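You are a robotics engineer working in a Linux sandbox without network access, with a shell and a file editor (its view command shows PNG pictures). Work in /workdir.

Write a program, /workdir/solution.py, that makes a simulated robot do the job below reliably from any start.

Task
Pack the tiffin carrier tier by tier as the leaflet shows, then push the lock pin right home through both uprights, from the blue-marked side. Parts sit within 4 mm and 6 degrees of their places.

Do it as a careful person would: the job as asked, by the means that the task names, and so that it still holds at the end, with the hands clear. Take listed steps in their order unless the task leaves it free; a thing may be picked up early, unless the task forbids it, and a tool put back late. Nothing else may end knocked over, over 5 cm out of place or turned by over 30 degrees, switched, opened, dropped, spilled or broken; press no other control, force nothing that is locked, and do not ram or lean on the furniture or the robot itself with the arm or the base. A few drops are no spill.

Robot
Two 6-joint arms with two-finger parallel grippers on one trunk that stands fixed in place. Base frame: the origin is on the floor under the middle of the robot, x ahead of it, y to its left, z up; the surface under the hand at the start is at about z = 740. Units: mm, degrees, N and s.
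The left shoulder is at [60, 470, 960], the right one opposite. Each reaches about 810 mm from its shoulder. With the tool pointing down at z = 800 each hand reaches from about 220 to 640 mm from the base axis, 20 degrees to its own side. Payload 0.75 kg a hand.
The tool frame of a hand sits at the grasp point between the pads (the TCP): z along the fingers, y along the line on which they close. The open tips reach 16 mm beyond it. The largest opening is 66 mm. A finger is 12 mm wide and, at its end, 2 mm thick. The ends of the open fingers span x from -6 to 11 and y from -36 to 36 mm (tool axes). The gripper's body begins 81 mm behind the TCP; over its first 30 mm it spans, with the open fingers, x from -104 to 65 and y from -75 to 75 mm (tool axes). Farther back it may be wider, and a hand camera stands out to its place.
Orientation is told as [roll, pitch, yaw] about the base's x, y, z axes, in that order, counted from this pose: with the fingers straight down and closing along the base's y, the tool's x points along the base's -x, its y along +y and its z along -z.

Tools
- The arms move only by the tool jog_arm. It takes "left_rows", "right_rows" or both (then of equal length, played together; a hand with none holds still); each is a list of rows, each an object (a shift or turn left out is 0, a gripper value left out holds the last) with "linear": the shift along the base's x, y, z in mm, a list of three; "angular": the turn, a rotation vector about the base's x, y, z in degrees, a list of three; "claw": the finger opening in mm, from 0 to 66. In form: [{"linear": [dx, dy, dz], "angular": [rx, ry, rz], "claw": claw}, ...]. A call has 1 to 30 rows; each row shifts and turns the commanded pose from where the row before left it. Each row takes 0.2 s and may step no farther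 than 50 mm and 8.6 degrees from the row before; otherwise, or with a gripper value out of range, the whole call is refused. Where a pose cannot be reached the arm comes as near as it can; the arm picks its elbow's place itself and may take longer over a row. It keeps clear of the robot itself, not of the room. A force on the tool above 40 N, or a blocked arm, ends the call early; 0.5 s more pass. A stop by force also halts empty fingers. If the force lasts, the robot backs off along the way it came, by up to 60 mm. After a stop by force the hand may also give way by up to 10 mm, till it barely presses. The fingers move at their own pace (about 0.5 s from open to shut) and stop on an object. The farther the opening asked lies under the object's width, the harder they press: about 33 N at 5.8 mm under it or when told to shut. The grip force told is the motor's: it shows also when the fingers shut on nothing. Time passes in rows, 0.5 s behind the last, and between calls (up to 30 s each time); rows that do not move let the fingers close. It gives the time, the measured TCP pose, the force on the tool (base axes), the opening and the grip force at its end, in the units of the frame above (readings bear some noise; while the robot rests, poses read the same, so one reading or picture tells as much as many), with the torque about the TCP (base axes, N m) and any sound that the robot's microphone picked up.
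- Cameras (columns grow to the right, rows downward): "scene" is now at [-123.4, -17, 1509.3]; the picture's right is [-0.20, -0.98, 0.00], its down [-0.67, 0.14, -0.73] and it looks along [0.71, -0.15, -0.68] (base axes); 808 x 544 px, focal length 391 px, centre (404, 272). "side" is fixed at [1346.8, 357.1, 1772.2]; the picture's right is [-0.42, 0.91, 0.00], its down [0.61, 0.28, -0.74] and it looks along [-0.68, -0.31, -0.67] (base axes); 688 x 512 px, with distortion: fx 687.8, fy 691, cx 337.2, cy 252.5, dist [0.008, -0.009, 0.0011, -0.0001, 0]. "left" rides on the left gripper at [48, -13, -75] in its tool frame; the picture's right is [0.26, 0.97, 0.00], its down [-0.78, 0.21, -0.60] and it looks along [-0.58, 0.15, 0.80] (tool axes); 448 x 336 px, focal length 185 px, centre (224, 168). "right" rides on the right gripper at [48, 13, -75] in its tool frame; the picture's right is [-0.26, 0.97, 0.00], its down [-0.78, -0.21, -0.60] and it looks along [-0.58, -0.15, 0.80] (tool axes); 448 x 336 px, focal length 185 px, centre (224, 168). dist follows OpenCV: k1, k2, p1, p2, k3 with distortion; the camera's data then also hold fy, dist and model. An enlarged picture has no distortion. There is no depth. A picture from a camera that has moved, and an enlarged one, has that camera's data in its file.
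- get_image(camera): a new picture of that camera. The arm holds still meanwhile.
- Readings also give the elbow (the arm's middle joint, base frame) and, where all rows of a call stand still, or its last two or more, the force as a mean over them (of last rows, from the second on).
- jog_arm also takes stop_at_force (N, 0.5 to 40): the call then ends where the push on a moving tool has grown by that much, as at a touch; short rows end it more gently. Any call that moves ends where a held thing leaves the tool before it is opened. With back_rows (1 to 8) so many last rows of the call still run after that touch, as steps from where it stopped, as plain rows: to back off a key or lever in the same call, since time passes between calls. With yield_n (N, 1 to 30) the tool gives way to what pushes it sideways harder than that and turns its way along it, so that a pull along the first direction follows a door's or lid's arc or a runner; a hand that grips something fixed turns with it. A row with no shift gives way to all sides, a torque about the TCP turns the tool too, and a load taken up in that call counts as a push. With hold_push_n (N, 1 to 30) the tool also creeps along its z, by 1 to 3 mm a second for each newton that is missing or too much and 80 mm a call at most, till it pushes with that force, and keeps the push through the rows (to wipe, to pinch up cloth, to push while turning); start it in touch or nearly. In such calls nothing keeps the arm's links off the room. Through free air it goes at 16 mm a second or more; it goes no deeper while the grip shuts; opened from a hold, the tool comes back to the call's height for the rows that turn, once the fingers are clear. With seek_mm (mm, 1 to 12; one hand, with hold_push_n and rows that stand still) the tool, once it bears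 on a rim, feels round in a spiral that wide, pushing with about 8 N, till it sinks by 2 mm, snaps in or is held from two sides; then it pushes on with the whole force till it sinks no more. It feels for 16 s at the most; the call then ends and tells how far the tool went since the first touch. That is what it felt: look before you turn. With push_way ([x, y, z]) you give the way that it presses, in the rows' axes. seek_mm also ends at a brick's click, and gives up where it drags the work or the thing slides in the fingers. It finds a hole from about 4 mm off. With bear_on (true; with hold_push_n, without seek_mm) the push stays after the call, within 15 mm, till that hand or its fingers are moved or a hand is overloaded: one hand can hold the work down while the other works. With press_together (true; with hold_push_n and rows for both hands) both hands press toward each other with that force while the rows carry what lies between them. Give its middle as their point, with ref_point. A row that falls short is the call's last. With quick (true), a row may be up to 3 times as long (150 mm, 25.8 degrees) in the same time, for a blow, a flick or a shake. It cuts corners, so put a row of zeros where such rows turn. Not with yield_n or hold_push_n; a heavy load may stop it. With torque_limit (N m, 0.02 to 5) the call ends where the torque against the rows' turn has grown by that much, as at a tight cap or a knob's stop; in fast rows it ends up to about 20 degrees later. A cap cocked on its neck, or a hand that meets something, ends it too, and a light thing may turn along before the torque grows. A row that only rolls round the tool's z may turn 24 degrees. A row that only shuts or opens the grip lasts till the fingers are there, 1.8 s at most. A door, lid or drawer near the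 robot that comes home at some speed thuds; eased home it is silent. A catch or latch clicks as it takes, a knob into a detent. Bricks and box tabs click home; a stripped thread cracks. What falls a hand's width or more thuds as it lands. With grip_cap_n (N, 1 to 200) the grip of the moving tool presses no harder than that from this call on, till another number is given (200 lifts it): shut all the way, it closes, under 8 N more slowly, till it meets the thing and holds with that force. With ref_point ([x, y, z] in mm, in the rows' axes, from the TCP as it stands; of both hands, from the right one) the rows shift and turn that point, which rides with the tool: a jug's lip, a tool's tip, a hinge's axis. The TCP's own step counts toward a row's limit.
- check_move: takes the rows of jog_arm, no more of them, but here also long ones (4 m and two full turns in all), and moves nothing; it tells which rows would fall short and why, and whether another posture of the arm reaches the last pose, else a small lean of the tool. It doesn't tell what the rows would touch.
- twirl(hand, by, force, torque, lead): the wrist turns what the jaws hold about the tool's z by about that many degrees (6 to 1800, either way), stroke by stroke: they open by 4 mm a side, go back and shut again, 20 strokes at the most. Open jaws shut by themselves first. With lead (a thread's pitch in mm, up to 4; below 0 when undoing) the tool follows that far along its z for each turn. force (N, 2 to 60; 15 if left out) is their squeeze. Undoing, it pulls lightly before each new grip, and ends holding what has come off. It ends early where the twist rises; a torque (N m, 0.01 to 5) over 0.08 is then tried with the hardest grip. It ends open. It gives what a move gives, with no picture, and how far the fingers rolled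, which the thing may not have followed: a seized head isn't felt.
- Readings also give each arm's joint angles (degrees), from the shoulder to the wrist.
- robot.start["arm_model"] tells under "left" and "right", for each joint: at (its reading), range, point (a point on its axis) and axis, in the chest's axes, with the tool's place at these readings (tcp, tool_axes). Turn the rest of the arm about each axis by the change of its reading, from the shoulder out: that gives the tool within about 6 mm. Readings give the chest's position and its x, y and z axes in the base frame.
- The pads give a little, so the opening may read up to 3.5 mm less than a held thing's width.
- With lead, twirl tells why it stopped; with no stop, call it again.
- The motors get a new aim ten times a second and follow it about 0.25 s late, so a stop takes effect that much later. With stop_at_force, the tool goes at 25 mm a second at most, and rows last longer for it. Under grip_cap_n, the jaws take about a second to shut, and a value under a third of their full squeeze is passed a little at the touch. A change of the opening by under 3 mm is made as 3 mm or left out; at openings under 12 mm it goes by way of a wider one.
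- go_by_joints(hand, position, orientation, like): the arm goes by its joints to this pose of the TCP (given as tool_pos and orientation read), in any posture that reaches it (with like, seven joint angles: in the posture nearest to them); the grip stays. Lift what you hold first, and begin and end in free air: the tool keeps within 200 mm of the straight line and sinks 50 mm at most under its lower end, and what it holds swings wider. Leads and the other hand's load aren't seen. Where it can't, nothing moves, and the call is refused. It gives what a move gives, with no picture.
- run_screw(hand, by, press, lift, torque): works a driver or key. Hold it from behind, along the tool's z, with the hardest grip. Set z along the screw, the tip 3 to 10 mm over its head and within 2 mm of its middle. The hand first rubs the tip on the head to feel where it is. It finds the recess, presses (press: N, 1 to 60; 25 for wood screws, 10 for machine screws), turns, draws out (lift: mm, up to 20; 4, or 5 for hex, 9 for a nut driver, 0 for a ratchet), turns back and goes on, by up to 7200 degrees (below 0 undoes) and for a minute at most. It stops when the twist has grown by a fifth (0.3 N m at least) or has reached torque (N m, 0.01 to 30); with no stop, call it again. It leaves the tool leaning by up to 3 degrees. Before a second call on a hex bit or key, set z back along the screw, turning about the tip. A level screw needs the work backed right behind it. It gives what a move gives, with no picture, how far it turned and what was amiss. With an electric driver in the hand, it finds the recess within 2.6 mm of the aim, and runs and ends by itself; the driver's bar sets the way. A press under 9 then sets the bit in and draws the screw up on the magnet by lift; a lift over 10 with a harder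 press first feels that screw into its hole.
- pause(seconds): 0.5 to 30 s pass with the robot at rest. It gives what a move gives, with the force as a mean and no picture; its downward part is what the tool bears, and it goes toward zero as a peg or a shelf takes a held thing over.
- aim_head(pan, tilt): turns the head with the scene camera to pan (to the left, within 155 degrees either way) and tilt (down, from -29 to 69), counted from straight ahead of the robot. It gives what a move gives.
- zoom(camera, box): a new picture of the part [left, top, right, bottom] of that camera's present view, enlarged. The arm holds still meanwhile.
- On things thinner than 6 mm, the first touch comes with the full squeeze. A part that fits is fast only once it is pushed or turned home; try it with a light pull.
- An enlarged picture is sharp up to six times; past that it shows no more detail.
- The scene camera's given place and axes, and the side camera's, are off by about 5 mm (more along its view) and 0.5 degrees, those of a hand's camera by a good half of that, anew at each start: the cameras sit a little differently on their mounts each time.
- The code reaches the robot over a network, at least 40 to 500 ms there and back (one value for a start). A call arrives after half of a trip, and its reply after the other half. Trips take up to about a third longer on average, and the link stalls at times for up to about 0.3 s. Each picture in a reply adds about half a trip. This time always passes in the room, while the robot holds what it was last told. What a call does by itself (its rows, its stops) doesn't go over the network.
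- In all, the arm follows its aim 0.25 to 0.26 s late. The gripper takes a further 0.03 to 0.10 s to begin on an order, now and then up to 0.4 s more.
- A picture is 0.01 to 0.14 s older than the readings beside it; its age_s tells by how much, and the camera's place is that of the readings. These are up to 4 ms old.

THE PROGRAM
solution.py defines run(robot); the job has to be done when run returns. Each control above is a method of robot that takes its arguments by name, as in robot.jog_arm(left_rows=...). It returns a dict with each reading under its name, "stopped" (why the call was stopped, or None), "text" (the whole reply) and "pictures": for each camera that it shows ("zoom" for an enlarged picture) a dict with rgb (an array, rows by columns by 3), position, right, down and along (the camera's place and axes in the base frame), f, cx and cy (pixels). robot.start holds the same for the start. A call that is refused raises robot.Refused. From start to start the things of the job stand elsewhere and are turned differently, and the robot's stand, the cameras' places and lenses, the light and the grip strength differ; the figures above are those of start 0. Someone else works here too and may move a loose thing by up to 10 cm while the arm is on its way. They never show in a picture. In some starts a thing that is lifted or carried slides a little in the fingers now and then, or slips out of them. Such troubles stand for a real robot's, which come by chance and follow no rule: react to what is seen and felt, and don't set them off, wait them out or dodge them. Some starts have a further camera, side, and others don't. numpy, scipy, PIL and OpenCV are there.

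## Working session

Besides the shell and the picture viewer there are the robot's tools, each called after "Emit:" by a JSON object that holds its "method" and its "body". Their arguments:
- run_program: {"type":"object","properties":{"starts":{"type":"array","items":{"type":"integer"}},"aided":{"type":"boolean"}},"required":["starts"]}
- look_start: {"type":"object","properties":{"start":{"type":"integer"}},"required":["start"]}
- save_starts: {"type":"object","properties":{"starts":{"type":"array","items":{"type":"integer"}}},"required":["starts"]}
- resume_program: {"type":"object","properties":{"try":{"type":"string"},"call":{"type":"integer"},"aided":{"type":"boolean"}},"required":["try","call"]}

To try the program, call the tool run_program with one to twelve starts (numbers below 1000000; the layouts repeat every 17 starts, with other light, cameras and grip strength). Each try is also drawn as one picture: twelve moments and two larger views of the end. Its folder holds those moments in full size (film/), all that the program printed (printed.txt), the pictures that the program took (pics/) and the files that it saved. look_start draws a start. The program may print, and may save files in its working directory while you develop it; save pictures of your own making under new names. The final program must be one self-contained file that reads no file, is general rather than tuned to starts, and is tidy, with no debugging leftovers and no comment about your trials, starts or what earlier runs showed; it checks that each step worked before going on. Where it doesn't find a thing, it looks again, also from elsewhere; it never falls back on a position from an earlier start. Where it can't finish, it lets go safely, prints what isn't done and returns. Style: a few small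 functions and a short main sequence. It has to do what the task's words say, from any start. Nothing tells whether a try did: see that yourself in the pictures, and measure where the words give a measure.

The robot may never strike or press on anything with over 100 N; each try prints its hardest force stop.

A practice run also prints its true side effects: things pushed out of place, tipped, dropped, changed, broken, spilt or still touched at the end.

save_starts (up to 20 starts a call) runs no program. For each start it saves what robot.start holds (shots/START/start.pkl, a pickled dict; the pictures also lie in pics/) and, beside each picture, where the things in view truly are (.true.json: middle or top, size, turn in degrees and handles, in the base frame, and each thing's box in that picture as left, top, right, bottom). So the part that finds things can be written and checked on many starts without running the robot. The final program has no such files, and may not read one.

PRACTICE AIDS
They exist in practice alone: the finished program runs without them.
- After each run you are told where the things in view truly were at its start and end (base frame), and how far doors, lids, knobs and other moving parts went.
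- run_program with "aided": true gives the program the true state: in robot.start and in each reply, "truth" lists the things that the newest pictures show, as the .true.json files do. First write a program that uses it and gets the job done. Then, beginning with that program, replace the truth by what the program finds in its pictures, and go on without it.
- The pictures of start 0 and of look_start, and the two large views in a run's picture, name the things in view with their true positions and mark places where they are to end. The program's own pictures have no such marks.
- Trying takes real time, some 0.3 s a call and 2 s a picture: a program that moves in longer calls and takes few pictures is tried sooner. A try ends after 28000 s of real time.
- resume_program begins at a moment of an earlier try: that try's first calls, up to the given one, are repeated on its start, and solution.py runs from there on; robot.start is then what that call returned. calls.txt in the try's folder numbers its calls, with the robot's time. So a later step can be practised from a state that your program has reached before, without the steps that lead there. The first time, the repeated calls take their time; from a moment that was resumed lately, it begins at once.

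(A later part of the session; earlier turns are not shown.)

```bash
cd /workdir && wc -l src/*.py && cat src/a_geometry.py
```

```text
  334 src/a_geometry.py
  371 src/b_vision.py
  191 src/c_arm.py
  183 src/d_cell.py
  542 src/e_task.py
 1621 total
"""Pack the tiffin carrier tier by tier and lock it with its pin.

Parts are found by colour and measured by fitting their edges in the pictures.
One Kalman filter holds their poses together with the errors of the arms and
cameras, so every close look also corrects the reach. Units: mm and degrees.
"""
from collections import namedtuple
from functools import lru_cache
from itertools import product

import cv2
import numpy as np
from numpy.lib.stride_tricks import sliding_window_view
from numpy.linalg import inv, norm, solve
from scipy.spatial import ConvexHull
from scipy.spatial.transform import Rotation

TABLE = 740.0
DOWN = np.diag([-1.0, 1.0, -1.0, 1.0])


class Trouble(Exception):
    """A step did not work out, but may after a new look."""


class Stuck(Exception):
    """The job cannot be finished."""


# ---------------------------------------------------------------------- poses

def poses(twists):
    """4x4 poses from rows of a shift and a rotation vector."""
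    twists = np.asarray(twists, float)
    out = np.zeros(twists.shape[:-1] + (4, 4))
    spin = Rotation.from_rotvec(np.radians(twists[..., 3:]).reshape(-1, 3))
    out[..., :3, :3] = spin.as_matrix().reshape(out[..., :3, :3].shape)
    out[..., :3, 3] = twists[..., :3]
    out[..., 3, 3] = 1
    return out


def pose(x=0, y=0, z=0, rx=0, ry=0, rz=0):
    out = np.eye(4)
    out[:3, :3] = cv2.Rodrigues(np.radians([float(rx), float(ry), float(rz)]))[0]
    out[:3, 3] = x, y, z
    return out


def twist(start, end):
    """The shift and rotation vector from one pose to another, in the axes of the first."""
    step = inv(start) @ end
    return np.r_[step[:3, 3], np.degrees(Rotation.from_matrix(step[:3, :3]).as_rotvec())]


def apply(frames, points):
    return points @ np.swapaxes(frames[..., :3, :3], -1, -2) + frames[..., None, :3, 3]


def position(frame):
    return frame[:3, 3]


def apart(frames, other):
    """The level distance between poses."""
    return norm(frames[..., :2, 3] - other[:2, 3], axis=-1)


def heading(frames):
    return np.degrees(np.arctan2(frames[..., 1, 0], frames[..., 0, 0]))


def lean(frame):
    return np.degrees(np.arccos(min(frame[2, 2], 1)))


def level(frame, z):
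    """The pose set upright at that height."""
    return pose(*position(frame)[:2], z, rz=heading(frame))


def slid_to(frame, eye, z):
    """The pose moved along the line of sight from that eye, to that height."""
    ray = position(frame) - position(eye)
    return pose(*ray * (z - frame[2, 3]) / ray[2]) @ frame


def between(start, end, step):
    """Poses on the straight way, about step mm apart, without the start."""
    way = twist(start, end)
    count = int(max(norm(way[:3]) / step, 3 * norm(way[3:]) / step)) + 1
    return start @ poses(np.linspace(0, 1, count + 1)[1:, None] * way)


def circle(radius, z, count):
    angle = np.arange(count) * 2 * np.pi / count
    return np.c_[radius * np.cos(angle), radius * np.sin(angle), np.full(count, z)]


# --------------------------------------------------------------------- shapes

class Shape:
    """Edge samples to look for in pictures, and convex blocks that hide things and take up room."""

    def __init__(self):
        self.samples, self.blocks = [], []

    def line(self, start, end, count, radius=0):
        """A straight edge or, with a radius, the two outlines of a cylinder about it."""
        way = np.subtract(end, start)
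        for share, side in product((np.arange(count) + 0.5) / count, {radius, -radius}):
            self.samples.append(np.r_[start + share * way, way / norm(way), side])

    def ring(self, radius, z, count, bead=0):
        """A round edge or, with a bead, the outer outline of a tube of that radius along it."""
        self.samples += [(x, y, z, -y / radius, x / radius, 0, bead) for x, y, _ in circle(radius, z, count)]

    def cuboid(self, xs, ys, zs):
        self.blocks.append(list(product(xs, ys, zs)))

    def drum(self, *rims):
        self.blocks.append(np.vstack([circle(radius, z, 20) for radius, z in rims]))

    def wall(self, inner, outer, zs):
        piece = np.array(list(product((inner + 0.3, outer - 0.4), (-7, 7), zs)))
        self.blocks += [apply(pose(rz=angle), piece) for angle in range(0, 360, 12)]

    def finish(self, placed=np.eye(4)):
        samples = np.array(self.samples).reshape(-1, 7)
        self.points = apply(placed, samples[:, :3])
        self.tangents = samples[:, 3:6] @ placed[:3, :3].T
        self.radii = samples[:, 6:]
        self.blocks = [apply(placed, np.array(block, float)) for block in self.blocks]
        faces = [np.unique(ConvexHull(block).equations.round(4), axis=0) for block in self.blocks]
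        self.faces = np.vstack(faces).astype(np.float32)
        self.first_faces = np.cumsum([0] + [len(f) for f in faces[:-1]])
        self.corners = np.vstack(self.blocks)
        self.size, self.radius = norm(self.corners, axis=1).max(), norm(self.corners[:, :2], axis=1).max()
        return self

    def edges(self, eye):
        """The edge samples as they lie for an eye at that place."""
        sight = eye - self.points
        sight -= self.tangents * (sight * self.tangents).sum(1, keepdims=True)
        distance = norm(sight, axis=1, keepdims=True)
        sight, sine = sight / distance, np.clip(self.radii / distance, -1, 1)
        return self.points + self.radii * (np.cross(self.tangents, sight) * np.sqrt(1 - sine ** 2) + sight * sine)

    def heights(self, points):
        return points.astype(np.float32) @ self.faces[:, :3].T + self.faces[:, 3]

    def distance(self, points):
        """The least distance of the points from the blocks, negative inside."""
        if not len(points):
            return np.inf
        return np.maximum.reduceat(self.heights(points), self.first_faces, 1).min()

    def hides(self, points, eye):
        near, far = self.heights(points) + 0.35, self.heights(eye) + 0.35
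        with np.errstate(all='ignore'):
            crossing = near / (near - far)
        enter = np.maximum.reduceat(np.where(near > 0, np.where(far > 0, 2, crossing), 0), self.first_faces, 1)
        leave = np.minimum.reduceat(np.where((far > 0) & (near <= 0), crossing, 1), self.first_faces, 1)
        return (enter < leave).any(1)


UPRIGHT_X, UPRIGHT_TOP, HOLE_Z = 69.0, 179.0, 164.2
TIER_HEIGHT, FLOOR_Z, BOX_KNOB_Y = 48.0, 6.0, 25.8
PIN_HEAD, PIN_TIP = 13.0, 169.0
FINGER_X, FINGER_Z = 2.5, 16.4


def frame_shape():
    """The blue upright stands on the +x side."""
    shape = Shape()
    for radius, z in ((64, 3.7), (61, 8.5), (57.8, 8.5), (57, 3.7)):
        shape.ring(radius, z, 48)
    shape.drum((64, 0), (64, 3.7))
    shape.wall(57.8, 61, (3, 8.5))
    for end, side in product((1, -1), (1, -1)):
        faces = (end * (UPRIGHT_X - 1.5), end * (UPRIGHT_X + 1.5))
        outline = ((side * 9, 0), (side * 9, 171.5), (side * 4.2, UPRIGHT_TOP), (0, UPRIGHT_TOP))
        for x in faces:
            shape.line((x, side * 9, 10), (x, side * 9, 171), 28)
            shape.line((x, *outline[1]), (x, *outline[2]), 4)
            shape.line((x, *outline[2]), (x, *outline[3]), 2)
            shape.line((x, side * 4.25, HOLE_Z - 4.25), (x, side * 4.25, HOLE_Z + 4.25), 4)
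            shape.line((x, -4.25, HOLE_Z + side * 4.25), (x, 4.25, HOLE_Z + side * 4.25), 4)
        shape.blocks.append([(x, y, z) for x in faces for y, z in outline + ((-side, 0),)])
    return shape.finish()


def tier_shape(dividers):
    """The forks and the first divider lie along x."""
    shape = Shape()
    for radius, z, count in ((60, TIER_HEIGHT, 72), (57.9, TIER_HEIGHT, 72), (60, 4.8, 48), (57, FLOOR_Z, 48)):
        shape.ring(radius, z, count)
    shape.line((0, 0, 5), (0, 0, TIER_HEIGHT), 8, radius=60)
    shape.drum((55, 0), (58, FLOOR_Z))
    shape.wall(57.9, 60, (4.8, TIER_HEIGHT))
    for angle in dividers:
        for side in (0.8, -0.8):
            shape.line(*apply(pose(rz=angle), np.array([(-56, side, 20), (56, side, 20)])), 20)
        shape.blocks.append(apply(pose(rz=angle), np.array(list(product((-57, 57), (-0.8, 0.8), (0, 20))))))
    for end, side in product((1, -1), (1, -1)):
        for y in (side * 10.2, side * 13.8):
            shape.line((end * 60, y, 38), (end * 76, y, 38), 5)
            shape.line((end * 60, y, 26), (end * 76, y, 26), 3)
            shape.line((end * 76, y, 26), (end * 76, y, 38), 3)
        shape.cuboid((end * 59, end * 76), (side * 10.2, side * 13.8), (26, 38))
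    return shape.finish()


def with_knob(shape, foot, bulge, top):
    """Add a knob with these three rims, each a radius and a height."""
    for rim in (foot, bulge, top):
        shape.ring(*rim, int(bulge[0] * 2))
    shape.line((0, 0, foot[1]), (0, 0, bulge[1]), 5, radius=(foot[0] + bulge[0]) / 2)
    shape.drum(foot, bulge, top)
    return shape.finish()


def box_shape():
    """The knob stands on the z axis and the round side faces +y."""
    shape = Shape()
    angle = np.radians(np.linspace(3, 177, 13))
    outline = np.c_[55 * np.cos(angle), 55 * np.sin(angle) - BOX_KNOB_Y]
    for z, share in ((21, 4), (17.8, 2), (3.5, 1)):
        for i in range(len(outline)):
            shape.line((*outline[i - 1], z), (*outline[i], z), share if i else 8 * share)
    shape.blocks.append([(*corner, z) for corner in outline for z in (3.5, 21)])
    return with_knob(shape, (6.45, 21), (7.4, 31.7), (6, 34))


def pot_shape():
    shape = Shape()
    for radius, z, count in ((20.9, 20.9, 48), (21, 17.9, 32), (20.8, 3.3, 16)):
        shape.ring(radius, z, count)
    shape.line((0, 0, 4), (0, 0, 18), 4, radius=20.9)
    shape.drum((20.8, 3.3), (21, 20.9))
    return with_knob(shape, (6.45, 20.9), (7.45, 31.8), (6, 34))


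def lid_shape():
    shape = Shape()
    shape.ring(60, 6, 96, bead=0.8)
    shape.drum((54, 0), (60.6, 5.3), (60.3, 6.6))
    return with_knob(shape, (11.7, 7), (13.2, 23), (11.9, 26))


def pin_shape():
    """The middle of the head is the origin and the tip lies on the +x side."""
    shape = Shape()
    shape.line((0, 0, PIN_HEAD), (0, 0, PIN_TIP - 6), 40, radius=2.9)
    shape.line((0, 0, 3 - PIN_HEAD), (0, 0, PIN_HEAD - 3), 10, radius=12)
    for radius, z, count in ((9, -PIN_HEAD, 24), (9, PIN_HEAD, 24), (1, PIN_TIP, 8)):
        shape.ring(radius, z, count)
    shape.drum((9, -PIN_HEAD), (12, 3 - PIN_HEAD), (12, PIN_HEAD - 3), (9, PIN_HEAD))
    shape.drum((2.9, PIN_HEAD), (2.9, PIN_TIP - 6), (1, PIN_TIP))
    return shape.finish(pose(ry=90))


@lru_cache(maxsize=None)
def hand_shape(opening, fingers_only=False):
    """The gripper in its tool frame; the edge samples outline the fingertips for its own camera."""
    shape = Shape()
    for side in (1, -1):
        front, back = (np.array([x, side * opening / 2, FINGER_Z]) for x in (5.25, -5.25))
        shape.line(front, front + (5.3, side * 15.1, -30), 16)
        shape.line(back, back + (-10.5, side * 2.8, -30), 16)
        shape.line(front, back, 5)
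        sections = ((5.5, FINGER_Z, (0, 2)), (28.5, -48, (4, 27)), (28.5, -58, (5, 27)), (20, -74, (5, 27)))
        shape.blocks.append([(end * x, side * (opening / 2 + y), z)
                             for x, z, ys in sections for y in ys for end in (1, -1)])
    if not fingers_only:
        shape.cuboid((-24, 24), (-75, 75), (-101, -73))
        shape.cuboid((20, 63), (-24, 24), (-98, -72))
        shape.cuboid((-113, -25), (-23, 23), (-140, -88))
        shape.cuboid((-40, 34), (-40, 40), (-235, -96))
    return shape.finish(pose(x=FINGER_X))


@lru_cache(maxsize=None)
def forearm_shape():
    shape = Shape()
    shape.cuboid((-40, 340), (-48, 48), (-48, 48))
    return shape.finish()


# ---------------------------------------------------------------------- parts

def grip_at(point, roll, tilt, depth):
    """The tool pose that has the point between its pads, so far up from the fingertips."""
    return pose(*point, rz=roll) @ pose(ry=tilt) @ DOWN @ pose(-FINGER_X, 0, depth - FINGER_Z)


def knob_grips(z):
    """Tool poses in the part's frame, each with how awkward it is."""
    return [(grip_at((0, 0, z), roll, tilt, 7.3 - abs(tilt) / 18), (tilt / 20) ** 2)
            for roll in range(0, 360, 15) for tilt in (0, 12, -12, 24, -24, 35, -35, 42, -42, 47, -47, -51)]


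def wall_grips():
    return [(pose(rz=middle + aside) @ grip_at((59, 0, 36), roll, tilt, 11), (tilt / 10) ** 2 + (aside / 30) ** 2)
            for middle, aside, roll, tilt in product((90, -90), range(-40, 41, 10), (90, -90), (0, 10, -10, 20, -20))]


def upright_grips():
    return [(grip_at((x, 0, 156), roll, tilt, 8 + abs(tilt) / 5), (tilt / 20) ** 2)
            for x, roll, tilt in product((UPRIGHT_X, -UPRIGHT_X), (90, -90), range(-45, 46, 15))]


def pin_grips():
    return [(grip_at((-3, 0, 0), roll, tilt, 3.3 - abs(tilt) / 15), (tilt / 15) ** 2 + (roll > 0))
            for roll, tilt in product((0, 180), range(-30, 31, 10))]


# Colours are logarithms relative to the table's: brightness, red over green, blue over green.
# The blob is the radius and the height of the coloured patch; width is what the fingers close on.
# A part looks the same again after the turn. Freedom tells which of its three shifts and three turns matter.
Kind = namedtuple('Kind', 'name count shape colour blob turn freedom grips width')
PALE, STEEL = (0.3, -0.15, 0.3), (0.25, -0.17, 0.35)
COLOUR_SLACK = {PALE: (0.25, 0.09, 0.12), STEEL: (0.35, 0.11, 0.11)}
ANY, ROUND, FLAT = np.ones(6), np.array([1, 1, 1, 1, 1, 0.01]), np.array([1, 1, 0.05, 0.02, 0.02, 1])
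FRAME = Kind('frame', 1, frame_shape(), STEEL, (58, 4), 180, ANY, upright_grips(), 3)
GREEN = Kind('green tier', 1, tier_shape([0]), (-0.38, -0.68, 0.04), (62, 36), 180, ANY, wall_grips(), 2)
YELLOW = GREEN._replace(name='yellow tier', shape=tier_shape([0, 90]), colour=(-0.25, 0.02, -0.65))
RED = GREEN._replace(name='red tier', colour=(-0.75, 0.73, 0.18))
LID = Kind('lid', 1, lid_shape(), PALE, (58, 14), 1, ROUND, knob_grips(17), 26)
RICE = Kind('rice box', 2, box_shape(), PALE, (30, 26), 360, ANY, knob_grips(29), 15)
CURRY = RICE._replace(name='curry box', colour=(-0.31, 0.29, -0.49))
POT = Kind('chutney pot', 4, pot_shape(), (-0.46, -0.48, -0.42), (21, 26), 1, ROUND, knob_grips(29), 15)
PIN = Kind('lock pin', 1, pin_shape(), (-0.48, -0.66, 0.84), (13, 21), 360, np.roll(ROUND, -2), pin_grips(), 24)
KINDS = (FRAME, GREEN, YELLOW, RED, LID, CURRY, RICE, POT, PIN)
```

```bash
cd /workdir && cat src/e_task.py | head -420
```

```text
# ------------------------------------------------------------------- planning

# A seat is a pose on a holder (None is the table). The pauses are distances on the way in.
Seat = namedtuple('Seat', 'holder place pauses cost')
Plan = namedtuple('Plan', 'cost arm part grip seat')
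BACK_OFF, LIFT, ABOVE_FRAME = 75, 25, UPRIGHT_TOP + 12
SEAT_Z = {GREEN.name: 4.0, YELLOW.name: 47.0, RED.name: 90.0, LID.name: 133.0}
LEAFLET = (GREEN, RICE, YELLOW, POT, RED, CURRY, LID, PIN)


def seat_pose(seat, part, distance=0):
    place = seat.holder.pose() @ seat.place if seat.holder else seat.place
    return place @ (pose(x=-distance) if part.kind is PIN and seat.holder else pose(z=distance))


def seats_for(cell, kind):
    """The free places for this kind of part. Those in a tier make up for half of that tier's offset."""
    if kind is PIN:
        place = pose(UPRIGHT_X + 1.5 + PIN_HEAD, 0, HOLE_Z, rz=180)
        return [Seat(cell.frame, place, (176, 160, 147, 100, 50, 22, 9), 0)]
    if kind.name in SEAT_Z:
        holder, z = cell.frame, SEAT_Z[kind.name]
        places = [pose(z=z, rz=angle) for angle in range(0, 360, 15 if kind is LID else 180)]
    else:
        holder = cell.packed(GREEN, YELLOW, RED)[-1]
        z = SEAT_Z[holder.kind.name] + FLOOR_Z
        places = [pose(rz=angle) @ pose(0, BOX_KNOB_Y + 0.3, FLOOR_Z) for angle in (0, 180)]
    if kind is POT:
        places = [pose(x, y, FLOOR_Z, rz=angle) for x, y, angle in product((24, -24), (24, -24), range(0, 360, 15))]
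    halfway = pose(*position(inv(holder.pose()) @ cell.frame.pose())[:2] / 2)
    entry = ABOVE_FRAME - z
    pauses = (entry, entry - 20, 14) if kind.width == GREEN.width else (entry, 48, 22)
    taken = [position(inv(holder.pose()) @ part.pose()) for part in cell.packed(kind)]
    free = [place for place in places if all(norm(position(place) - other) > 20 for other in taken)]
    return [Seat(holder, halfway @ place, pauses, 0) for place in free]


def table_seats(cell, part, cost, movable=()):
    """Free places on the bare table, with any heading, the cheapest first."""
    room = cell.view.room([part, *movable], obstacles(cell, part, *movable))
    places = TableView.GRID[::4, ::4][room[::4, ::4] > part.kind.blob[0]]
    if not len(places):
        return []
    z = TABLE - min(part.shape.corners[:, 2].min(), 0)
    frames = poses([(*place, z, 0, 0, angle) for place in places for angle in range(-180, 180, 15)])
    outline = part.shape.points[::len(part.shape.points) // 80]
    gaps = room[cell.view.cells(apply(frames, outline))].min(1)
    costs = np.where(gaps > 8, cost(frames) + (np.maximum(20 - gaps, 0) / 9) ** 2, np.inf)
    order = np.argsort(costs)[:np.isfinite(costs).sum()]
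    return [Seat(None, frames[i], (40, 20), costs[i]) for i in np.r_[order[:100], order[100::len(order) // 600 + 1]]]


def obstacles(cell, *ignored):
    """Points on all things but these parts."""
    return np.vstack([cell.fences] + [apply(part.pose(), part.shape.points)
                                      for part in cell.known() if part not in ignored])


def clearance(arm, tool, opening, points):
    """The room that the gripper and forearm have from the points and the boards."""
    hand = hand_shape(round(opening))
    near = apply(inv(tool), points)
    near = near[(abs(near - (-25, 0, -110)) < (115, 100, 150)).all(1)]
    _, fore, _, _ = links(arm.shoulder, np.nan_to_num(arm.joints_at(tool)))
    along = apply(inv(fore), points)
    along[:, 0] -= np.clip(along[:, 0], 0, FOREARM)
    return min(hand.distance(near), norm(along, axis=1).min(initial=np.inf) - 40,
               apply(tool, hand.corners[hand.corners[:, 2] < 0])[:, 2].min() - TABLE - 9)


def crowding(arm, tools, opening, points):
    """A cost for too little room at these tool poses."""
    room = 10
    for tool in tools:
        room = min(room, clearance(arm, tool, opening, points))
        if room < 1:
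            return np.inf
    return ((10 - room) / 3.5) ** 2


def backed_off(tools, distance):
    """Tool poses drawn back so far, midway between straight up and along the fingers."""
    way = (0, 0, 1) - tools[..., :3, 2]
    return poses(np.concatenate([distance * way / norm(way, axis=-1, keepdims=True), 0 * way], -1)) @ tools


def taking_strain(arm, tools):
    """The strain of taking a part with these tool poses; the edge of the arm's range is the last resort."""
    def total(reserve):
        at, lifted, backed = (arm.strain(stage, reserve)
                              for stage in (tools, pose(z=LIFT) @ tools, backed_off(tools, BACK_OFF)))
        return np.maximum(at, lifted) + 0.2 * backed

    return np.minimum(total(1), total(0.3) + 6)


def taking_crowding(plan, points):
    tools = [backed_off(plan.part.pose() @ plan.grip, distance) for distance in (0, 30, BACK_OFF)]
    return crowding(plan.arm, tools + [pose(z=70) @ tools[-1]], plan.part.kind.width + 16, points)


def putting_crowding(plan, points):
    entry, near, home = (seat_pose(plan.seat, plan.part, distance) @ plan.grip
                         for distance in plan.seat.pauses[:2] + (0,))
    tools = [home, *between(home, near, 28), *between(near, plan.arm.within_reach(entry, 0.7), 40)]
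    return crowding(plan.arm, tools, plan.part.kind.width + 10, points)


def options(arm, part, seats, taking):
    """All plans within this arm's reach; their cost leaves out the room around the hand."""
    in_hand = taking and part.holder is arm
    grips, costs = map(np.array, zip(*([(inv(part.pose()) @ arm.pose(), 0)] if in_hand else part.kind.grips)))
    if taking and not in_hand:
        costs = costs + taking_strain(arm, part.pose() @ grips)
    grips, costs = grips[np.isfinite(costs)], costs[np.isfinite(costs)]
    if not seats or not len(grips):
        return []
    costs = costs[:, None] + [seat.cost for seat in seats]
    for share in (0, 1):
        ends = np.array([seat_pose(seat, part, seat.pauses[1] * share) for seat in seats])
        costs = costs + arm.strain(ends @ grips[:, None], reserve=0.4 if in_hand else 1) / 2
    return [Plan(costs[g, s], arm, part, grips[g], seats[s]) for g, s in np.argwhere(np.isfinite(costs))]


def choose(cell, parts, seats, arms=None, taking=True):
    """The least awkward way to take one of the parts to one of the seats, or None."""
    plans = [plan for part in parts for arm in arms or ([part.holder] if part.holder else cell.arms)
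             for plan in options(arm, part, seats, taking)]
    points = {part: obstacles(cell, part) for part in parts}
    best, limit, known = None, np.inf, {}
    for plan in sorted(plans, key=lambda plan: plan.cost):
        cost = plan.cost
        if cost > limit:
            break
        ends = [(taking_crowding, plan.part.pose())] * (taking and not plan.part.holder)
        for crowded, place in ends + [(putting_crowding, seat_pose(plan.seat, plan.part))]:
            key = crowded, plan.arm, plan.part, ((place @ plan.grip).round(2) + 0).tobytes()
            if cost < limit:
                known[key] = known[key] if key in known else crowded(plan, points[plan.part])
                cost += known[key]
        if cost < limit:
            best, limit = plan._replace(cost=cost), cost - 0.1
    return best


def aside(cell, parts, cost):
    """The best way to stand one of the parts on a free spot of the table, or None."""
    plans = [choose(cell, [part], table_seats(cell, part, cost)) for part in parts]
    return min(filter(None, plans), key=lambda plan: plan.cost, default=None)


def out_of_way(cell, parts, frame):
    """The best way to stand one of the parts well off this place of the frame, yet near it."""
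    return aside(cell, parts, lambda frames: np.where(apart(frames, frame) < 170, np.inf,
                                                      ((apart(frames, frame) - 260) / 80) ** 2))


def frame_cost(cell, frames):
    """How hard packing is with the frame here: both arms have to reach it, the right one its blue side."""
    left, right = (apart(frames, arm.stand()) for arm in cell.arms)
    turned = abs((heading(frames) + 105 + 180) % 360 - 180)
    pin_entry_x = (frames @ pose(x=260))[..., 0, 3]
    excess = [(left - 580) / 25, (right - 525) / 25, (turned - 15) / 12, (205 - pin_entry_x) / 12]
    return (np.maximum(excess, 0) ** 2).sum(0)


def frame_plan(cell):
    """A move towards having the empty frame where it is easy to pack, or None if it can stay."""
    def in_way(frames):
        return np.array([apart(frames, part.pose()) < 85 + part.shape.radius for part in small])

    frame, held, small = cell.frame, cell.held(), cell.known(RICE, CURRY, POT)
    stands = frame is not held and lean(frame.pose()) < 2
    worth = frame_cost(cell, frame.pose()) - 2 - 2 * frame.moves if stands else np.inf
    if worth < 0:
        return None
    if frame is not held:
        seats = table_seats(cell, frame, lambda frames: frame_cost(cell, frames) + 1.5 * in_way(frames).sum(0), small)
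        if not seats or seats[0].cost > worth:
            return None
        blocking = [held] if held else [part for part, blocks in zip(small, in_way(seats[0].place)) if blocks]
        plan = out_of_way(cell, blocking, seats[0].place)
        if plan or held:
            return plan
    seats = table_seats(cell, frame, lambda frames: frame_cost(cell, frames))
    return choose(cell, [frame], [seat for seat in seats if seat.cost < worth])


def packing_plan(cell, kind):
    """The way to pack one more of this kind: straight, or by way of the table for another hand or grip."""
    def second_move(frames):
        costs = [plan.cost + taking_strain(plan.arm, frames @ plan.grip) for plan in seconds]
        return np.where(apart(frames, cell.frame.pose()) < 150, np.inf, np.min(costs, axis=0))

    loose = [part for part in cell.known(kind) if not part.holder]
    parts = [cell.held()] if cell.held() else [part for part in loose if in_frame(cell, part.pose())] or loose
    seats = seats_for(cell, kind)
    straight = choose(cell, parts, seats)
    if straight and straight.cost < 5:
        return straight
    seconds = list(filter(None, (choose(cell, parts[:1], seats, [arm], taking=False) for arm in cell.arms)))
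    detour = aside(cell, parts, second_move) if seconds else None
    if detour and (not straight or detour.cost + 2 + 3 * detour.part.moves < straight.cost):
        return detour
    return straight


def next_plan(cell, kind):
    held = cell.held()
    plan = None if cell.packed(GREEN) else frame_plan(cell)
    if not plan and held and held.kind is not kind:
        return out_of_way(cell, [held], cell.frame.pose())
    return plan or packing_plan(cell, kind)


# --------------------------------------------------------------------- moving

def in_frame(cell, place, reach=70):
    return cell.frame.known and not cell.frame.holder and apart(place, cell.frame.pose()) < reach


def withdraw(cell, arm, lift=0):
    """Draw the hand and its load straight out of the frame; anywhere else, just lift them so far."""
    part = cell.held(arm)
    way = np.array([0.0, 0, lift])
    if in_frame(cell, arm.pose(), 110):
        lowest = part.pose()[2, 3] if part else arm.pose()[2, 3] - FINGER_Z
        way[2] = max(lift, TABLE + ABOVE_FRAME - lowest)
    if part and part.kind is PIN and cell.frame.known:
        x, y, z = position(inv(cell.frame.pose()) @ part.pose() @ pose(PIN_TIP))
        if abs(x) < UPRIGHT_X + 25 and np.hypot(y, z - HOLE_Z) < 10:
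            way = -part.pose()[:3, 0] * max(UPRIGHT_X + 20 - x, 0)
    if norm(way) > 8:
        arm.move(pose(*way) @ arm.pose(), step=6, free=False)


def raised(arm, tool, height):
    """The tool pose moved up so high, drawn in towards the shoulder as far as need be."""
    inward = np.r_[arm.shoulder[:2] - position(tool)[:2], 0]
    for share in (0, 0.02, 0.04, 0.06, 0.09, 0.12, 0.16, 0.2, 0.25, -0.1, -0.2):
        high = pose(*share * inward) @ pose(z=max(TABLE + height - tool[2, 3], 0)) @ tool
        if np.isfinite(arm.strain(high, reserve=0.3)):
            return high
    return tool


def arch(arm, goal, height):
    """Postures that go straight up, across at that height, and straight down to the goal."""
    up, over = raised(arm, arm.pose(), height), raised(arm, goal, height)
    path = np.vstack([arm.joints_at(between(arm.pose(), up, 20)), joint_path(*arm.joints_at(np.array([up, over]))),
                      arm.joints_at(between(over, goal, 20))])
    return path[np.isfinite(path).all(1)]


def tightness(cell, arm, path, opening):
    """A cost for the room that the hand and its load lack along a path."""
    part = cell.held(arm)
    points, cost = obstacles(cell, part), 0
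    for joints in path:
        tool = arm.pose_at(joints)
        room = clearance(arm, tool, opening, points)
        if part:
            near = apply(inv(tool @ inv(arm.pose()) @ part.pose()), points)
            room = min(room, part.shape.distance(near[norm(near, axis=1) < part.shape.size + 25]))
        cost += max(22 - room, 0) + 5 * max(3 - room, 0)
    return cost


def travel(cell, arm, goal, opening=None):
    """Go to a tool pose in the lowest arch that clears all things, with the other arm parked."""
    if np.isinf(arm.strain(goal, reserve=0)):
        raise Trouble('the %s arm cannot reach that far' % arm.hand)
    withdraw(cell, arm)
    best, least = None, np.inf
    for height in (100, 140, 190, 240, 280, 320) if cell.frame.known else (320,):
        if 0.15 * height < least:
            path = arch(arm, goal, height)
            cost = 0.15 * height + tightness(cell, arm, path, max(opening or 0, arm.opening))
            if cost < least:
                best, least = path, cost
    arm.follow(best)
    if opening:
        arm.claw(opening)


def park(cell, arm):
    """Take an arm out of the head camera's way; with a load, to above where that came from."""
    goal = pose(210, 600 * arm.side, TABLE + 350, rz=40 * arm.side) @ pose(ry=-10) @ DOWN
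    if cell.held(arm):
        goal = raised(arm, arm.origin, 240 if in_frame(cell, arm.origin, 200) else 150)
    if arm.miss(goal) > 40:
        travel(cell, arm, goal)


# -------------------------------------------------------- taking and putting

def gripped(arm, part):
    """Whether the fingers have closed on something as wide as the part."""
    return max(1, part.kind.width - 5) < arm.opening < part.kind.width + 6


def check_hold(cell, part):
    """Measure how a part lies in the hand, where it may have slid."""
    for shift, cameras in ((0.5, [part.holder.camera]), (4, [part.holder.camera, cell.head])):
        part.loosen(shift, 2.5 * shift)
        if gripped(part.holder, part) and any([cell.look(camera, part)[0] for camera in cameras]):
            return
    raise Trouble('the %s is not seen in the hand' % part.kind.name)


def reach_for(cell, arm, part, grip, distance, tolerance):
    """Look at a part from the hand, then go to that distance from the grip on it."""
    part.loosen(0.3, 0.3)
    if cell.look(arm.camera, part) != [True]:
        cell.refuted.append(part.pose())
        part.lose()
        raise Trouble('the %s is not under the hand' % part.kind.name)
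    arm.settle(backed_off(part.pose() @ grip, distance), tolerance)


def pick(cell, arm, part, grip):
    """Take a part. Fingers that meet something wider try again higher up; those that meet nothing, deeper."""
    wide, back = part.kind.width + 16, 0
    park(cell, cell.arms[arm is cell.arms[0]])
    travel(cell, arm, backed_off(part.pose() @ grip, BACK_OFF), opening=wide)
    if not arm.calibrated:
        cell.calibrate(arm)
    for distance in (35, 0):
        reach_for(cell, arm, part, grip, distance, 3)
    for _ in range(3):
        reach_for(cell, arm, part, grip, back, 1.6)
        arm.claw(0)
        if gripped(arm, part):
            arm.origin = arm.pose()
            part.set(part.pose(), 2, holder=arm)
            withdraw(cell, arm, LIFT)
            return check_hold(cell, part)
        back += 1.7 if arm.opening > part.kind.width else -1.7
        arm.claw(wide)
    raise Trouble('the %s cannot be gripped' % part.kind.name)


def tool_for(arm, part, seat, distance):
    return seat_pose(seat, part, distance) @ inv(part.pose()) @ arm.pose()


def watch(cell, arm, part, seat, shift):
    """Measure the part against the frame and its top tier, which may all have shifted that much."""
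    marks = [cell.frame] + cell.packed(GREEN, YELLOW, RED)[-1:] if seat.holder else []
    for thing in marks[:1] + [part]:
        thing.loosen(shift, 1.5 * shift)
    things = marks + [part]
    for thing, *seen in zip(things, cell.look(arm.camera, *things), cell.look(cell.head, *things)):
        if marks and not any(seen) and (thing is part or False in seen):
            raise Trouble('the %s is not where it was expected' % thing.kind.name)


def line_up(cell, arm, part, seat, distance, tolerance):
    """Bring the held part to a point on its way in, looking until it is there; whether it came near enough."""
    for look in range(5):
        goal, points = tool_for(arm, part, seat, distance), apply(inv(arm.pose()) @ part.pose(), part.shape.corners[::7])
        way = position(seat_pose(seat, part, 1)) - position(seat_pose(seat, part))
        miss = arm.miss(goal, points, way)
        if miss < 1.3 * tolerance or look == 4 or np.isinf(arm.strain(goal, reserve=0.1)):
            return miss < 3 * tolerance
        arm.settle(goal, tolerance, points, way)
        watch(cell, arm, part, seat, 0.3)


def seated(part, seat, sideways, along):
    off = twist(seat_pose(seat, part), part.pose()) * part.kind.freedom
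    if part.kind is PIN:
        return abs(off[0]) < 0.6 * along and norm(off[1:3]) < 4 and norm(off[3:]) < 2.5
    return norm(off[:2]) < sideways and abs(off[2]) < along and norm(off[3:5]) < along and abs(off[5]) < 4.5


def go_home(cell, arm, part, seat):
    """Go the last stretch, with another go if the part sticks. The pin is pushed; the others are eased in."""
    for goes_left in (2, 1, 0):
        line_up(cell, arm, part, seat, seat.pauses[-1], 1.2)
        arm.move(tool_for(arm, part, seat, -4 if part.kind is PIN else 2), step=2.5, free=part.kind is not PIN)
        watch(cell, arm, part, seat, 1)
        if seated(part, seat, sideways=6, along=3.5 if part.kind is PIN and goes_left else 8):
            return part.kind is PIN or line_up(cell, arm, part, seat, 2.5, 1.0)
        arm.move(tool_for(arm, part, seat, seat.pauses[-1]), step=4, free=False)
    raise Trouble('the %s does not go home' % part.kind.name)


def let_go(cell, arm, part):
    """Open as wide as there is room, and lift the hand off the part."""
    points = obstacles(cell, part)
    openings = [part.kind.width + spare for spare in (18, 14, 10, 7)]
    arm.claw(next((wide for wide in openings if clearance(arm, arm.pose(), wide, points) > 2.5), openings[-1]))
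    if part.kind is FRAME:
        part.set(level(part.pose(), TABLE), 2.5 * FLAT)
    else:
        part.set(part.pose(), 2.5)
    part.moves += 1
    arm.move(pose(z=45) @ arm.pose(), step=5, free=False)


def set_down(cell, arm, part, seat):
    """Stand the held part on the table."""
    cell.stale = True
    travel(cell, arm, arm.within_reach(tool_for(arm, part, seat, seat.pauses[0]), 0.7))
    for distance in (seat.pauses[1], seat.pauses[1] / 2, -2.5):
        watch(cell, arm, part, seat, 1.5)
        arm.move(tool_for(arm, part, seat, distance), step=4, free=distance > 0)
    let_go(cell, arm, part)
    watch(cell, arm, part, seat, 1)


def put_in(cell, arm, part, seat):
    """Pack the held part. It counts as packed once it is seen in its seat with the hand off it."""
    def entry(higher):
        return arm.within_reach(pose(z=higher) @ tool_for(arm, part, seat, seat.pauses[0]), 0.7)

    travel(cell, arm, entry(30 if part.kind is PIN else 0))
```

```bash
cd /workdir && cat src/e_task.py | sed -n 420,560p; cat src/d_cell.py
```

```text
    travel(cell, arm, entry(30 if part.kind is PIN else 0))
    check_hold(cell, part)
    watch(cell, arm, part, seat, 0.5)
    arm.settle(entry(0), 3)
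    for distance in seat.pauses[1:-1]:
        if not line_up(cell, arm, part, seat, distance, 1.0 if part.kind is PIN and distance in (160, 22) else 2):
            raise Trouble('the %s cannot be lined up' % part.kind.name)
    go_home(cell, arm, part, seat)
    let_go(cell, arm, part)
    watch(cell, arm, part, seat, 1.2)
    if not seated(part, seat, sideways=min(2.1 + 0.3 * part.moves, 3.2), along=3.5):
        raise Trouble('the %s is not seated' % part.kind.name)
    rest = part.pose() if part.kind is PIN else level(part.pose(), seat_pose(seat, part)[2, 3])
    part.set(rest, 0.8 * FLAT, seat.holder)


def unload(cell, part):
    """Free the hand without a drop: on a free spot of the table, else where the part came from."""
    arm = part.holder
    if arm.opening < 1:
        return part.lose()
    plan = cell.view and out_of_way(cell, [part], cell.frame.pose())
    if plan:
        return set_down(cell, arm, part, plan.seat)
    cell.stale = True
    travel(cell, arm, pose(z=LIFT) @ arm.origin)
    arm.move(arm.origin, step=4, free=False)
    let_go(cell, arm, part)


# ------------------------------------------------------------------- the task

def regroup(cell):
    """Make sure of what is in the hand, take the arms aside and look over the table."""
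    if cell.held():
        try:
            check_hold(cell, cell.held())
        except Trouble:
            unload(cell, cell.held())
    for arm in cell.arms:
        park(cell, arm)
    cell.survey()


def search_for(cell, kind):
    """Look closely for missing parts: with the head, then with the free hands from above the table."""
    if cell.find_all(cell.head, cell.overview(cell.head), kind, thorough=True):
        return
    for arm in [arm for arm in cell.arms[::-1] if not cell.held(arm)]:
        for x, y in ((300, 430), (450, 430), (430, 130), (300, 130)):
            lookout = pose(x, y * arm.side, TABLE + 290, rz=-20 * arm.side) @ DOWN
            travel(cell, arm, arm.within_reach(lookout, 0.7))
            if cell.find_all(arm.camera, cell.overview(arm.camera), kind, thorough=True):
                return park(cell, arm)
        park(cell, arm)
    raise Stuck('a %s is nowhere to be seen' % kind.name)


def step(cell, kind):
    """Take or put one part, on the way to having one more of this kind packed."""
    if cell.stale:
        regroup(cell)
    for needed in filter(cell.missing, (FRAME, kind)):
        search_for(cell, needed)
    plan = next_plan(cell, kind)
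    if not plan and cell.held():
        unload(cell, cell.held())
    if not plan:
        raise Trouble('there is no way to pack the %s' % kind.name)
    if not plan.part.holder:
        pick(cell, plan.arm, plan.part, plan.grip)
    else:
        (put_in if plan.seat.holder else set_down)(cell, plan.arm, plan.part, plan.seat)


def pack(cell, kind):
    """Pack all parts of a kind, looking anew after any trouble."""
    patience = 6 + 2 * kind.count
    for _ in range(50):
        try:
            step(cell, kind)
        except (Trouble, cell.robot.Refused) as trouble:
            print('Looking again:', trouble)
            cell.stale, patience = True, patience - 1
        if len(cell.packed(kind)) == kind.count:
            return
        if not patience:
            break
    raise Stuck('packing the %s did not work out' % kind.name)


def stand_clear(cell):
    """Set down what is still in a hand and take both arms aside."""
    for _ in range(3):
        try:
            if cell.held():
                unload(cell, cell.held())
            for arm in cell.arms:
                park(cell, arm)
            return
        except (Trouble, cell.robot.Refused) as trouble:
            print('While standing clear:', trouble)


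def report(cell):
    undone = [kind.name for kind in LEAFLET if len(cell.packed(kind)) < kind.count]
    if undone:
        print('Not packed:', ', '.join(undone))
    elif False in cell.look(cell.head, cell.frame, *cell.packed(LID, PIN)):
        print('The carrier was packed and locked, but does not look so at the end.')
    else:
        print('The carrier is packed and locked.')


def run(robot):
    cell = Cell(robot)
    try:
        for kind in LEAFLET:
            pack(cell, kind)
    except Stuck as reason:
        print('Giving up:', reason)
    stand_clear(cell)
    report(cell)


# -------------------------------------------------------------------- looking

Attempt = namedtuple('Attempt', 'score fit pose spread')


class Cell:
    """The robot and all that it knows about the table."""

    def __init__(self, robot):
        self.robot, self.belief = robot, Belief()
        self.arms = [Arm(hand, robot, self.belief) for hand in ('left', 'right')]
        robot.aim_head(pan=0, tilt=50)
        self.head = Camera('scene', robot.get_image(camera='scene')['pictures']['scene'], self.belief)
        self.stock = [Part(kind, self.belief) for kind in KINDS for _ in range(kind.count)]
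        self.frame, self.fences, self.view, self.stale = self.stock[0], np.zeros((0, 3)), None, True
        self.refuted = []

    def known(self, *kinds):
        return [part for part in self.stock if part.root().known and any(part.kind is kind for kind in kinds or KINDS)]

    def missing(self, kind):
        return [part for part in self.stock if part.kind is kind and not part.known]

    def packed(self, *kinds):
        return [part for kind in kinds for part in self.stock if part.kind is kind and part.root() is not part]

    def held(self, arm=None):
        return next((part for part in self.stock if part.holder in ([arm] if arm else self.arms)), None)

    def blockers(self, camera, part):
        shapes = [(other.shape, other.pose()) for other in self.known() if other is not part]
        for arm in self.arms:
            shapes += [(arm.fingers(), arm.pose())] if arm is camera.arm else arm.shapes()
        return [(shape, inv(camera.pose()) @ place) for shape, place in shapes]

    def relation(self, camera, part):
        """The part's pose before the camera, and the keys that it depends on."""
        return lambda: inv(camera.pose()) @ part.pose(), camera.keys() + part.keys()

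    def spread(self, camera, part):
        predict, keys = self.relation(camera, part)
        return self.belief.spread(predict, keys) + fit_floor(predict()) + 0.15 * np.eye(6)

    def picture(self, camera, parts):
        """An enlarged picture of wherever these parts may be."""
        pixels = []
        for part in parts:
            root = np.linalg.cholesky(self.spread(camera, part))
            frames = inv(camera.pose()) @ part.pose() @ poses(2.5 * np.r_[root.T, -root.T])
            pixels.append(camera.lens.project(apply(frames, part.shape.corners)).reshape(-1, 2))
        pixels = np.vstack(pixels)
        return camera.zoom(self.robot, pixels.min(0) - 4, pixels.max(0) + 4)

    def fit(self, camera, picture, part, wider=0):
        spread = self.spread(camera, part) + np.diag(np.square(wider * part.freedom()))
        return fit_shape(picture, part.shape, inv(camera.pose()) @ part.pose(), spread, self.blockers(camera, part))

    def measure(self, camera, picture, part):
        """Update a part from a picture: True if it is seen, False if it is not there, None if hidden."""
        predict, keys = self.relation(camera, part)
        fit = self.fit(camera, picture, part)
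        shown = fit.count
        if shown < 30:
            return None
        for wider in (6, 0, 9):
            if fit.score < GOOD_FIT:
                other = self.fit(camera, picture, part, wider)
                fit = other if other.score > fit.score + 0.01 * wider else fit
        change = twist(predict(), fit.pose)
        jumped = change @ solve(self.spread(camera, part), change) > 30
        if fit.score < (GOOD_FIT if jumped else FAIR_FIT):
            return False if shown >= 60 else None
        if jumped:
            part.root().loosen(6, 6)
        self.belief.update(predict, keys, fit)
        return True

    def look(self, camera, *parts):
        picture = self.picture(camera, parts)
        return [self.measure(camera, picture, part) for part in parts]

    def calibrate(self, arm):
        """Find how a hand's camera sits, from its picture of the fingertips."""
        def predict():
            return inv(arm.camera.pose()) @ arm.pose()

        pixels = arm.camera.lens.project(apply(predict(), arm.fingers().points))
        picture = arm.camera.zoom(self.robot, pixels.min(0) - 15, pixels.max(0) + 15)
        fit = fit_shape(picture, arm.fingers(), predict(), self.belief.spread(predict, [arm.camera]), [], solid=False)
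        if fit.score > SURE_FIT:
            self.belief.update(predict, [arm.camera], fit)
            arm.calibrated = True

    def attempt(self, camera, picture, part, start):
        """Fit a part from a guess. The score favours standing level and is zero for an unlikely fit."""
        tilted = lean(start) > 1
        spread = np.array([5, 5, 6, 5, 5, 4] if tilted else [5, 5, 0.2 if part.kind is FRAME else 4, 0.1, 0.1, 4])
        part.set(start, spread)
        fit = self.fit(camera, picture, part)
        found = camera.pose() @ fit.pose
        likely = fit.count >= (len(part.shape.points) / 2 if camera.arm else 60) and abs(found - start)[2, 3] < 28
        part.lose()
        return Attempt(likely * (fit.score - 0.02 * tilted), fit, slid_to(found, camera.pose(), start[2, 3]), spread)

    def find(self, camera, part, places):
        """Try to find a part about one of these places on a line of sight: turned any way, level or tilted."""
        kind = part.kind
        middle = apply(inv(camera.pose()), places[-1:] + (0, 0, 0.4 * kind.shape.corners[:, 2].max()))[0]
        pixel, half = camera.lens.project(middle), 0.8 * (kind.shape.size + 40) * camera.lens.focal / middle[2]
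        picture = camera.zoom(self.robot, pixel - half, pixel + half)
        attempts = [self.attempt(camera, picture, part, start) for place in places
                    for start in sweep(picture, kind, camera.pose(), place, self.blockers(camera, part))]
        for _ in range(3):
            attempts.sort(key=lambda attempt: -attempt.score)
            attempts += [self.attempt(camera, picture, part, best.pose) for best in attempts[:1]]
        best = max(attempts, key=lambda attempt: attempt.score, default=None)
        if not best or best.score < GOOD_FIT or not self.credible(kind, best):
            return False
        part.set(best.pose if best.spread[3] > 1 else level(best.pose, best.pose[2, 3]), best.spread * (2, 2, 1, 1, 1, 2))
        self.belief.update(*self.relation(camera, part), best.fit)
        if kind is FRAME:
            self.face_blue(camera, picture)
        return True

    def credible(self, kind, find):
        """Whether a find is neither a part that is known already nor a weak one that a hand has refuted."""
        twins = [other.pose() for other in self.known() if other.kind.width == kind.width]
        return (all(norm(twist(find.pose, other)[:3]) > 15 for other in twins)
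                and (find.score > SURE_FIT or all(apart(find.pose, other) > 60 for other in self.refuted)))

    def face_blue(self, camera, picture):
        """Turn the frame's axes so that +x is the blue-marked side."""
        band = np.array([list(product([UPRIGHT_X], range(-6, 7, 2), range(140, 155, 2)))], float)
        blues = []
        for angle in (0, 180):
            points = apply(inv(camera.pose()) @ self.frame.pose() @ pose(rz=angle), band)
            red, _, blue = picture.sample(picture.rgb, points)[0].T
            blues.append(np.log((blue + 8) / (red + 8)).mean())
        if blues[1] > blues[0]:
            self.frame.set(self.frame.pose() @ pose(rz=180), 3 * self.frame.freedom())
            self.measure(camera, picture, self.frame)

    def places(self, camera, kind, spot, thorough):
        """Where a part may stand whose patch shows at that spot: on the table or, if thorough, on other things."""
        ray = position(camera.pose()) - spot
        rest = np.r_[spot[:2], TABLE + (0 if kind is FRAME else 18 if kind is PIN else 5)]
        if not thorough:
            return rest[None]
        if kind is FRAME:
            return rest + np.outer((0, -30, -60, 30), ray * (1, 1, 0) / ray[2])
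        top = 5 + (TIER_HEIGHT - 5) * len(self.packed(GREEN, YELLOW, RED))
        stacked = rest + np.outer((max(top - 42, 0), top, 150), ray / ray[2])
        near = [place for place in stacked for frame in self.known(FRAME) if apart(pose(*place), frame.pose()) < 100]
        return np.array([rest, rest + 25 * ray / ray[2], *near])

    def find_all(self, camera, picture, kind, thorough=False):
        """Try the likeliest patches of the kind's colour; whether all of its parts are known then."""
        top = self.packed(GREEN, YELLOW, RED)[-1:] if kind is FRAME else []
        view = TableView(picture, camera.pose(), self.known(kind) if thorough else self.known())
        misses = 0
        for spot in view.blobs(top[0].kind, top[0].pose()[2, 3] - TABLE) if top else view.blobs(kind, 0):
            if not self.missing(kind) or misses == 6:
                break
            places = self.places(camera, kind, spot, thorough)
            misses += not self.find(camera, self.missing(kind)[0], places)
        return not self.missing(kind)

    def overview(self, camera):
        return Picture(self.robot.get_image(camera=camera.name)['pictures'][camera.name])

    def survey(self):
        """Check the parts that lie loose, and look for those that are missing."""
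        for part in self.known():
            just_moved = part is self.frame and part.moves and not self.packed(GREEN)
            if not part.holder and (just_moved or self.look(self.head, part) == [False]):
                self.find(self.head, part, position(part.pose())[None])
        picture = self.overview(self.head)
        for kind in filter(self.missing, KINDS):
            self.find_all(self.head, picture, kind)
        self.view = TableView(picture, self.head.pose(), self.known())
        self.fences, self.stale = np.vstack([self.view.leaflet(), self.view.basket()]), False
```

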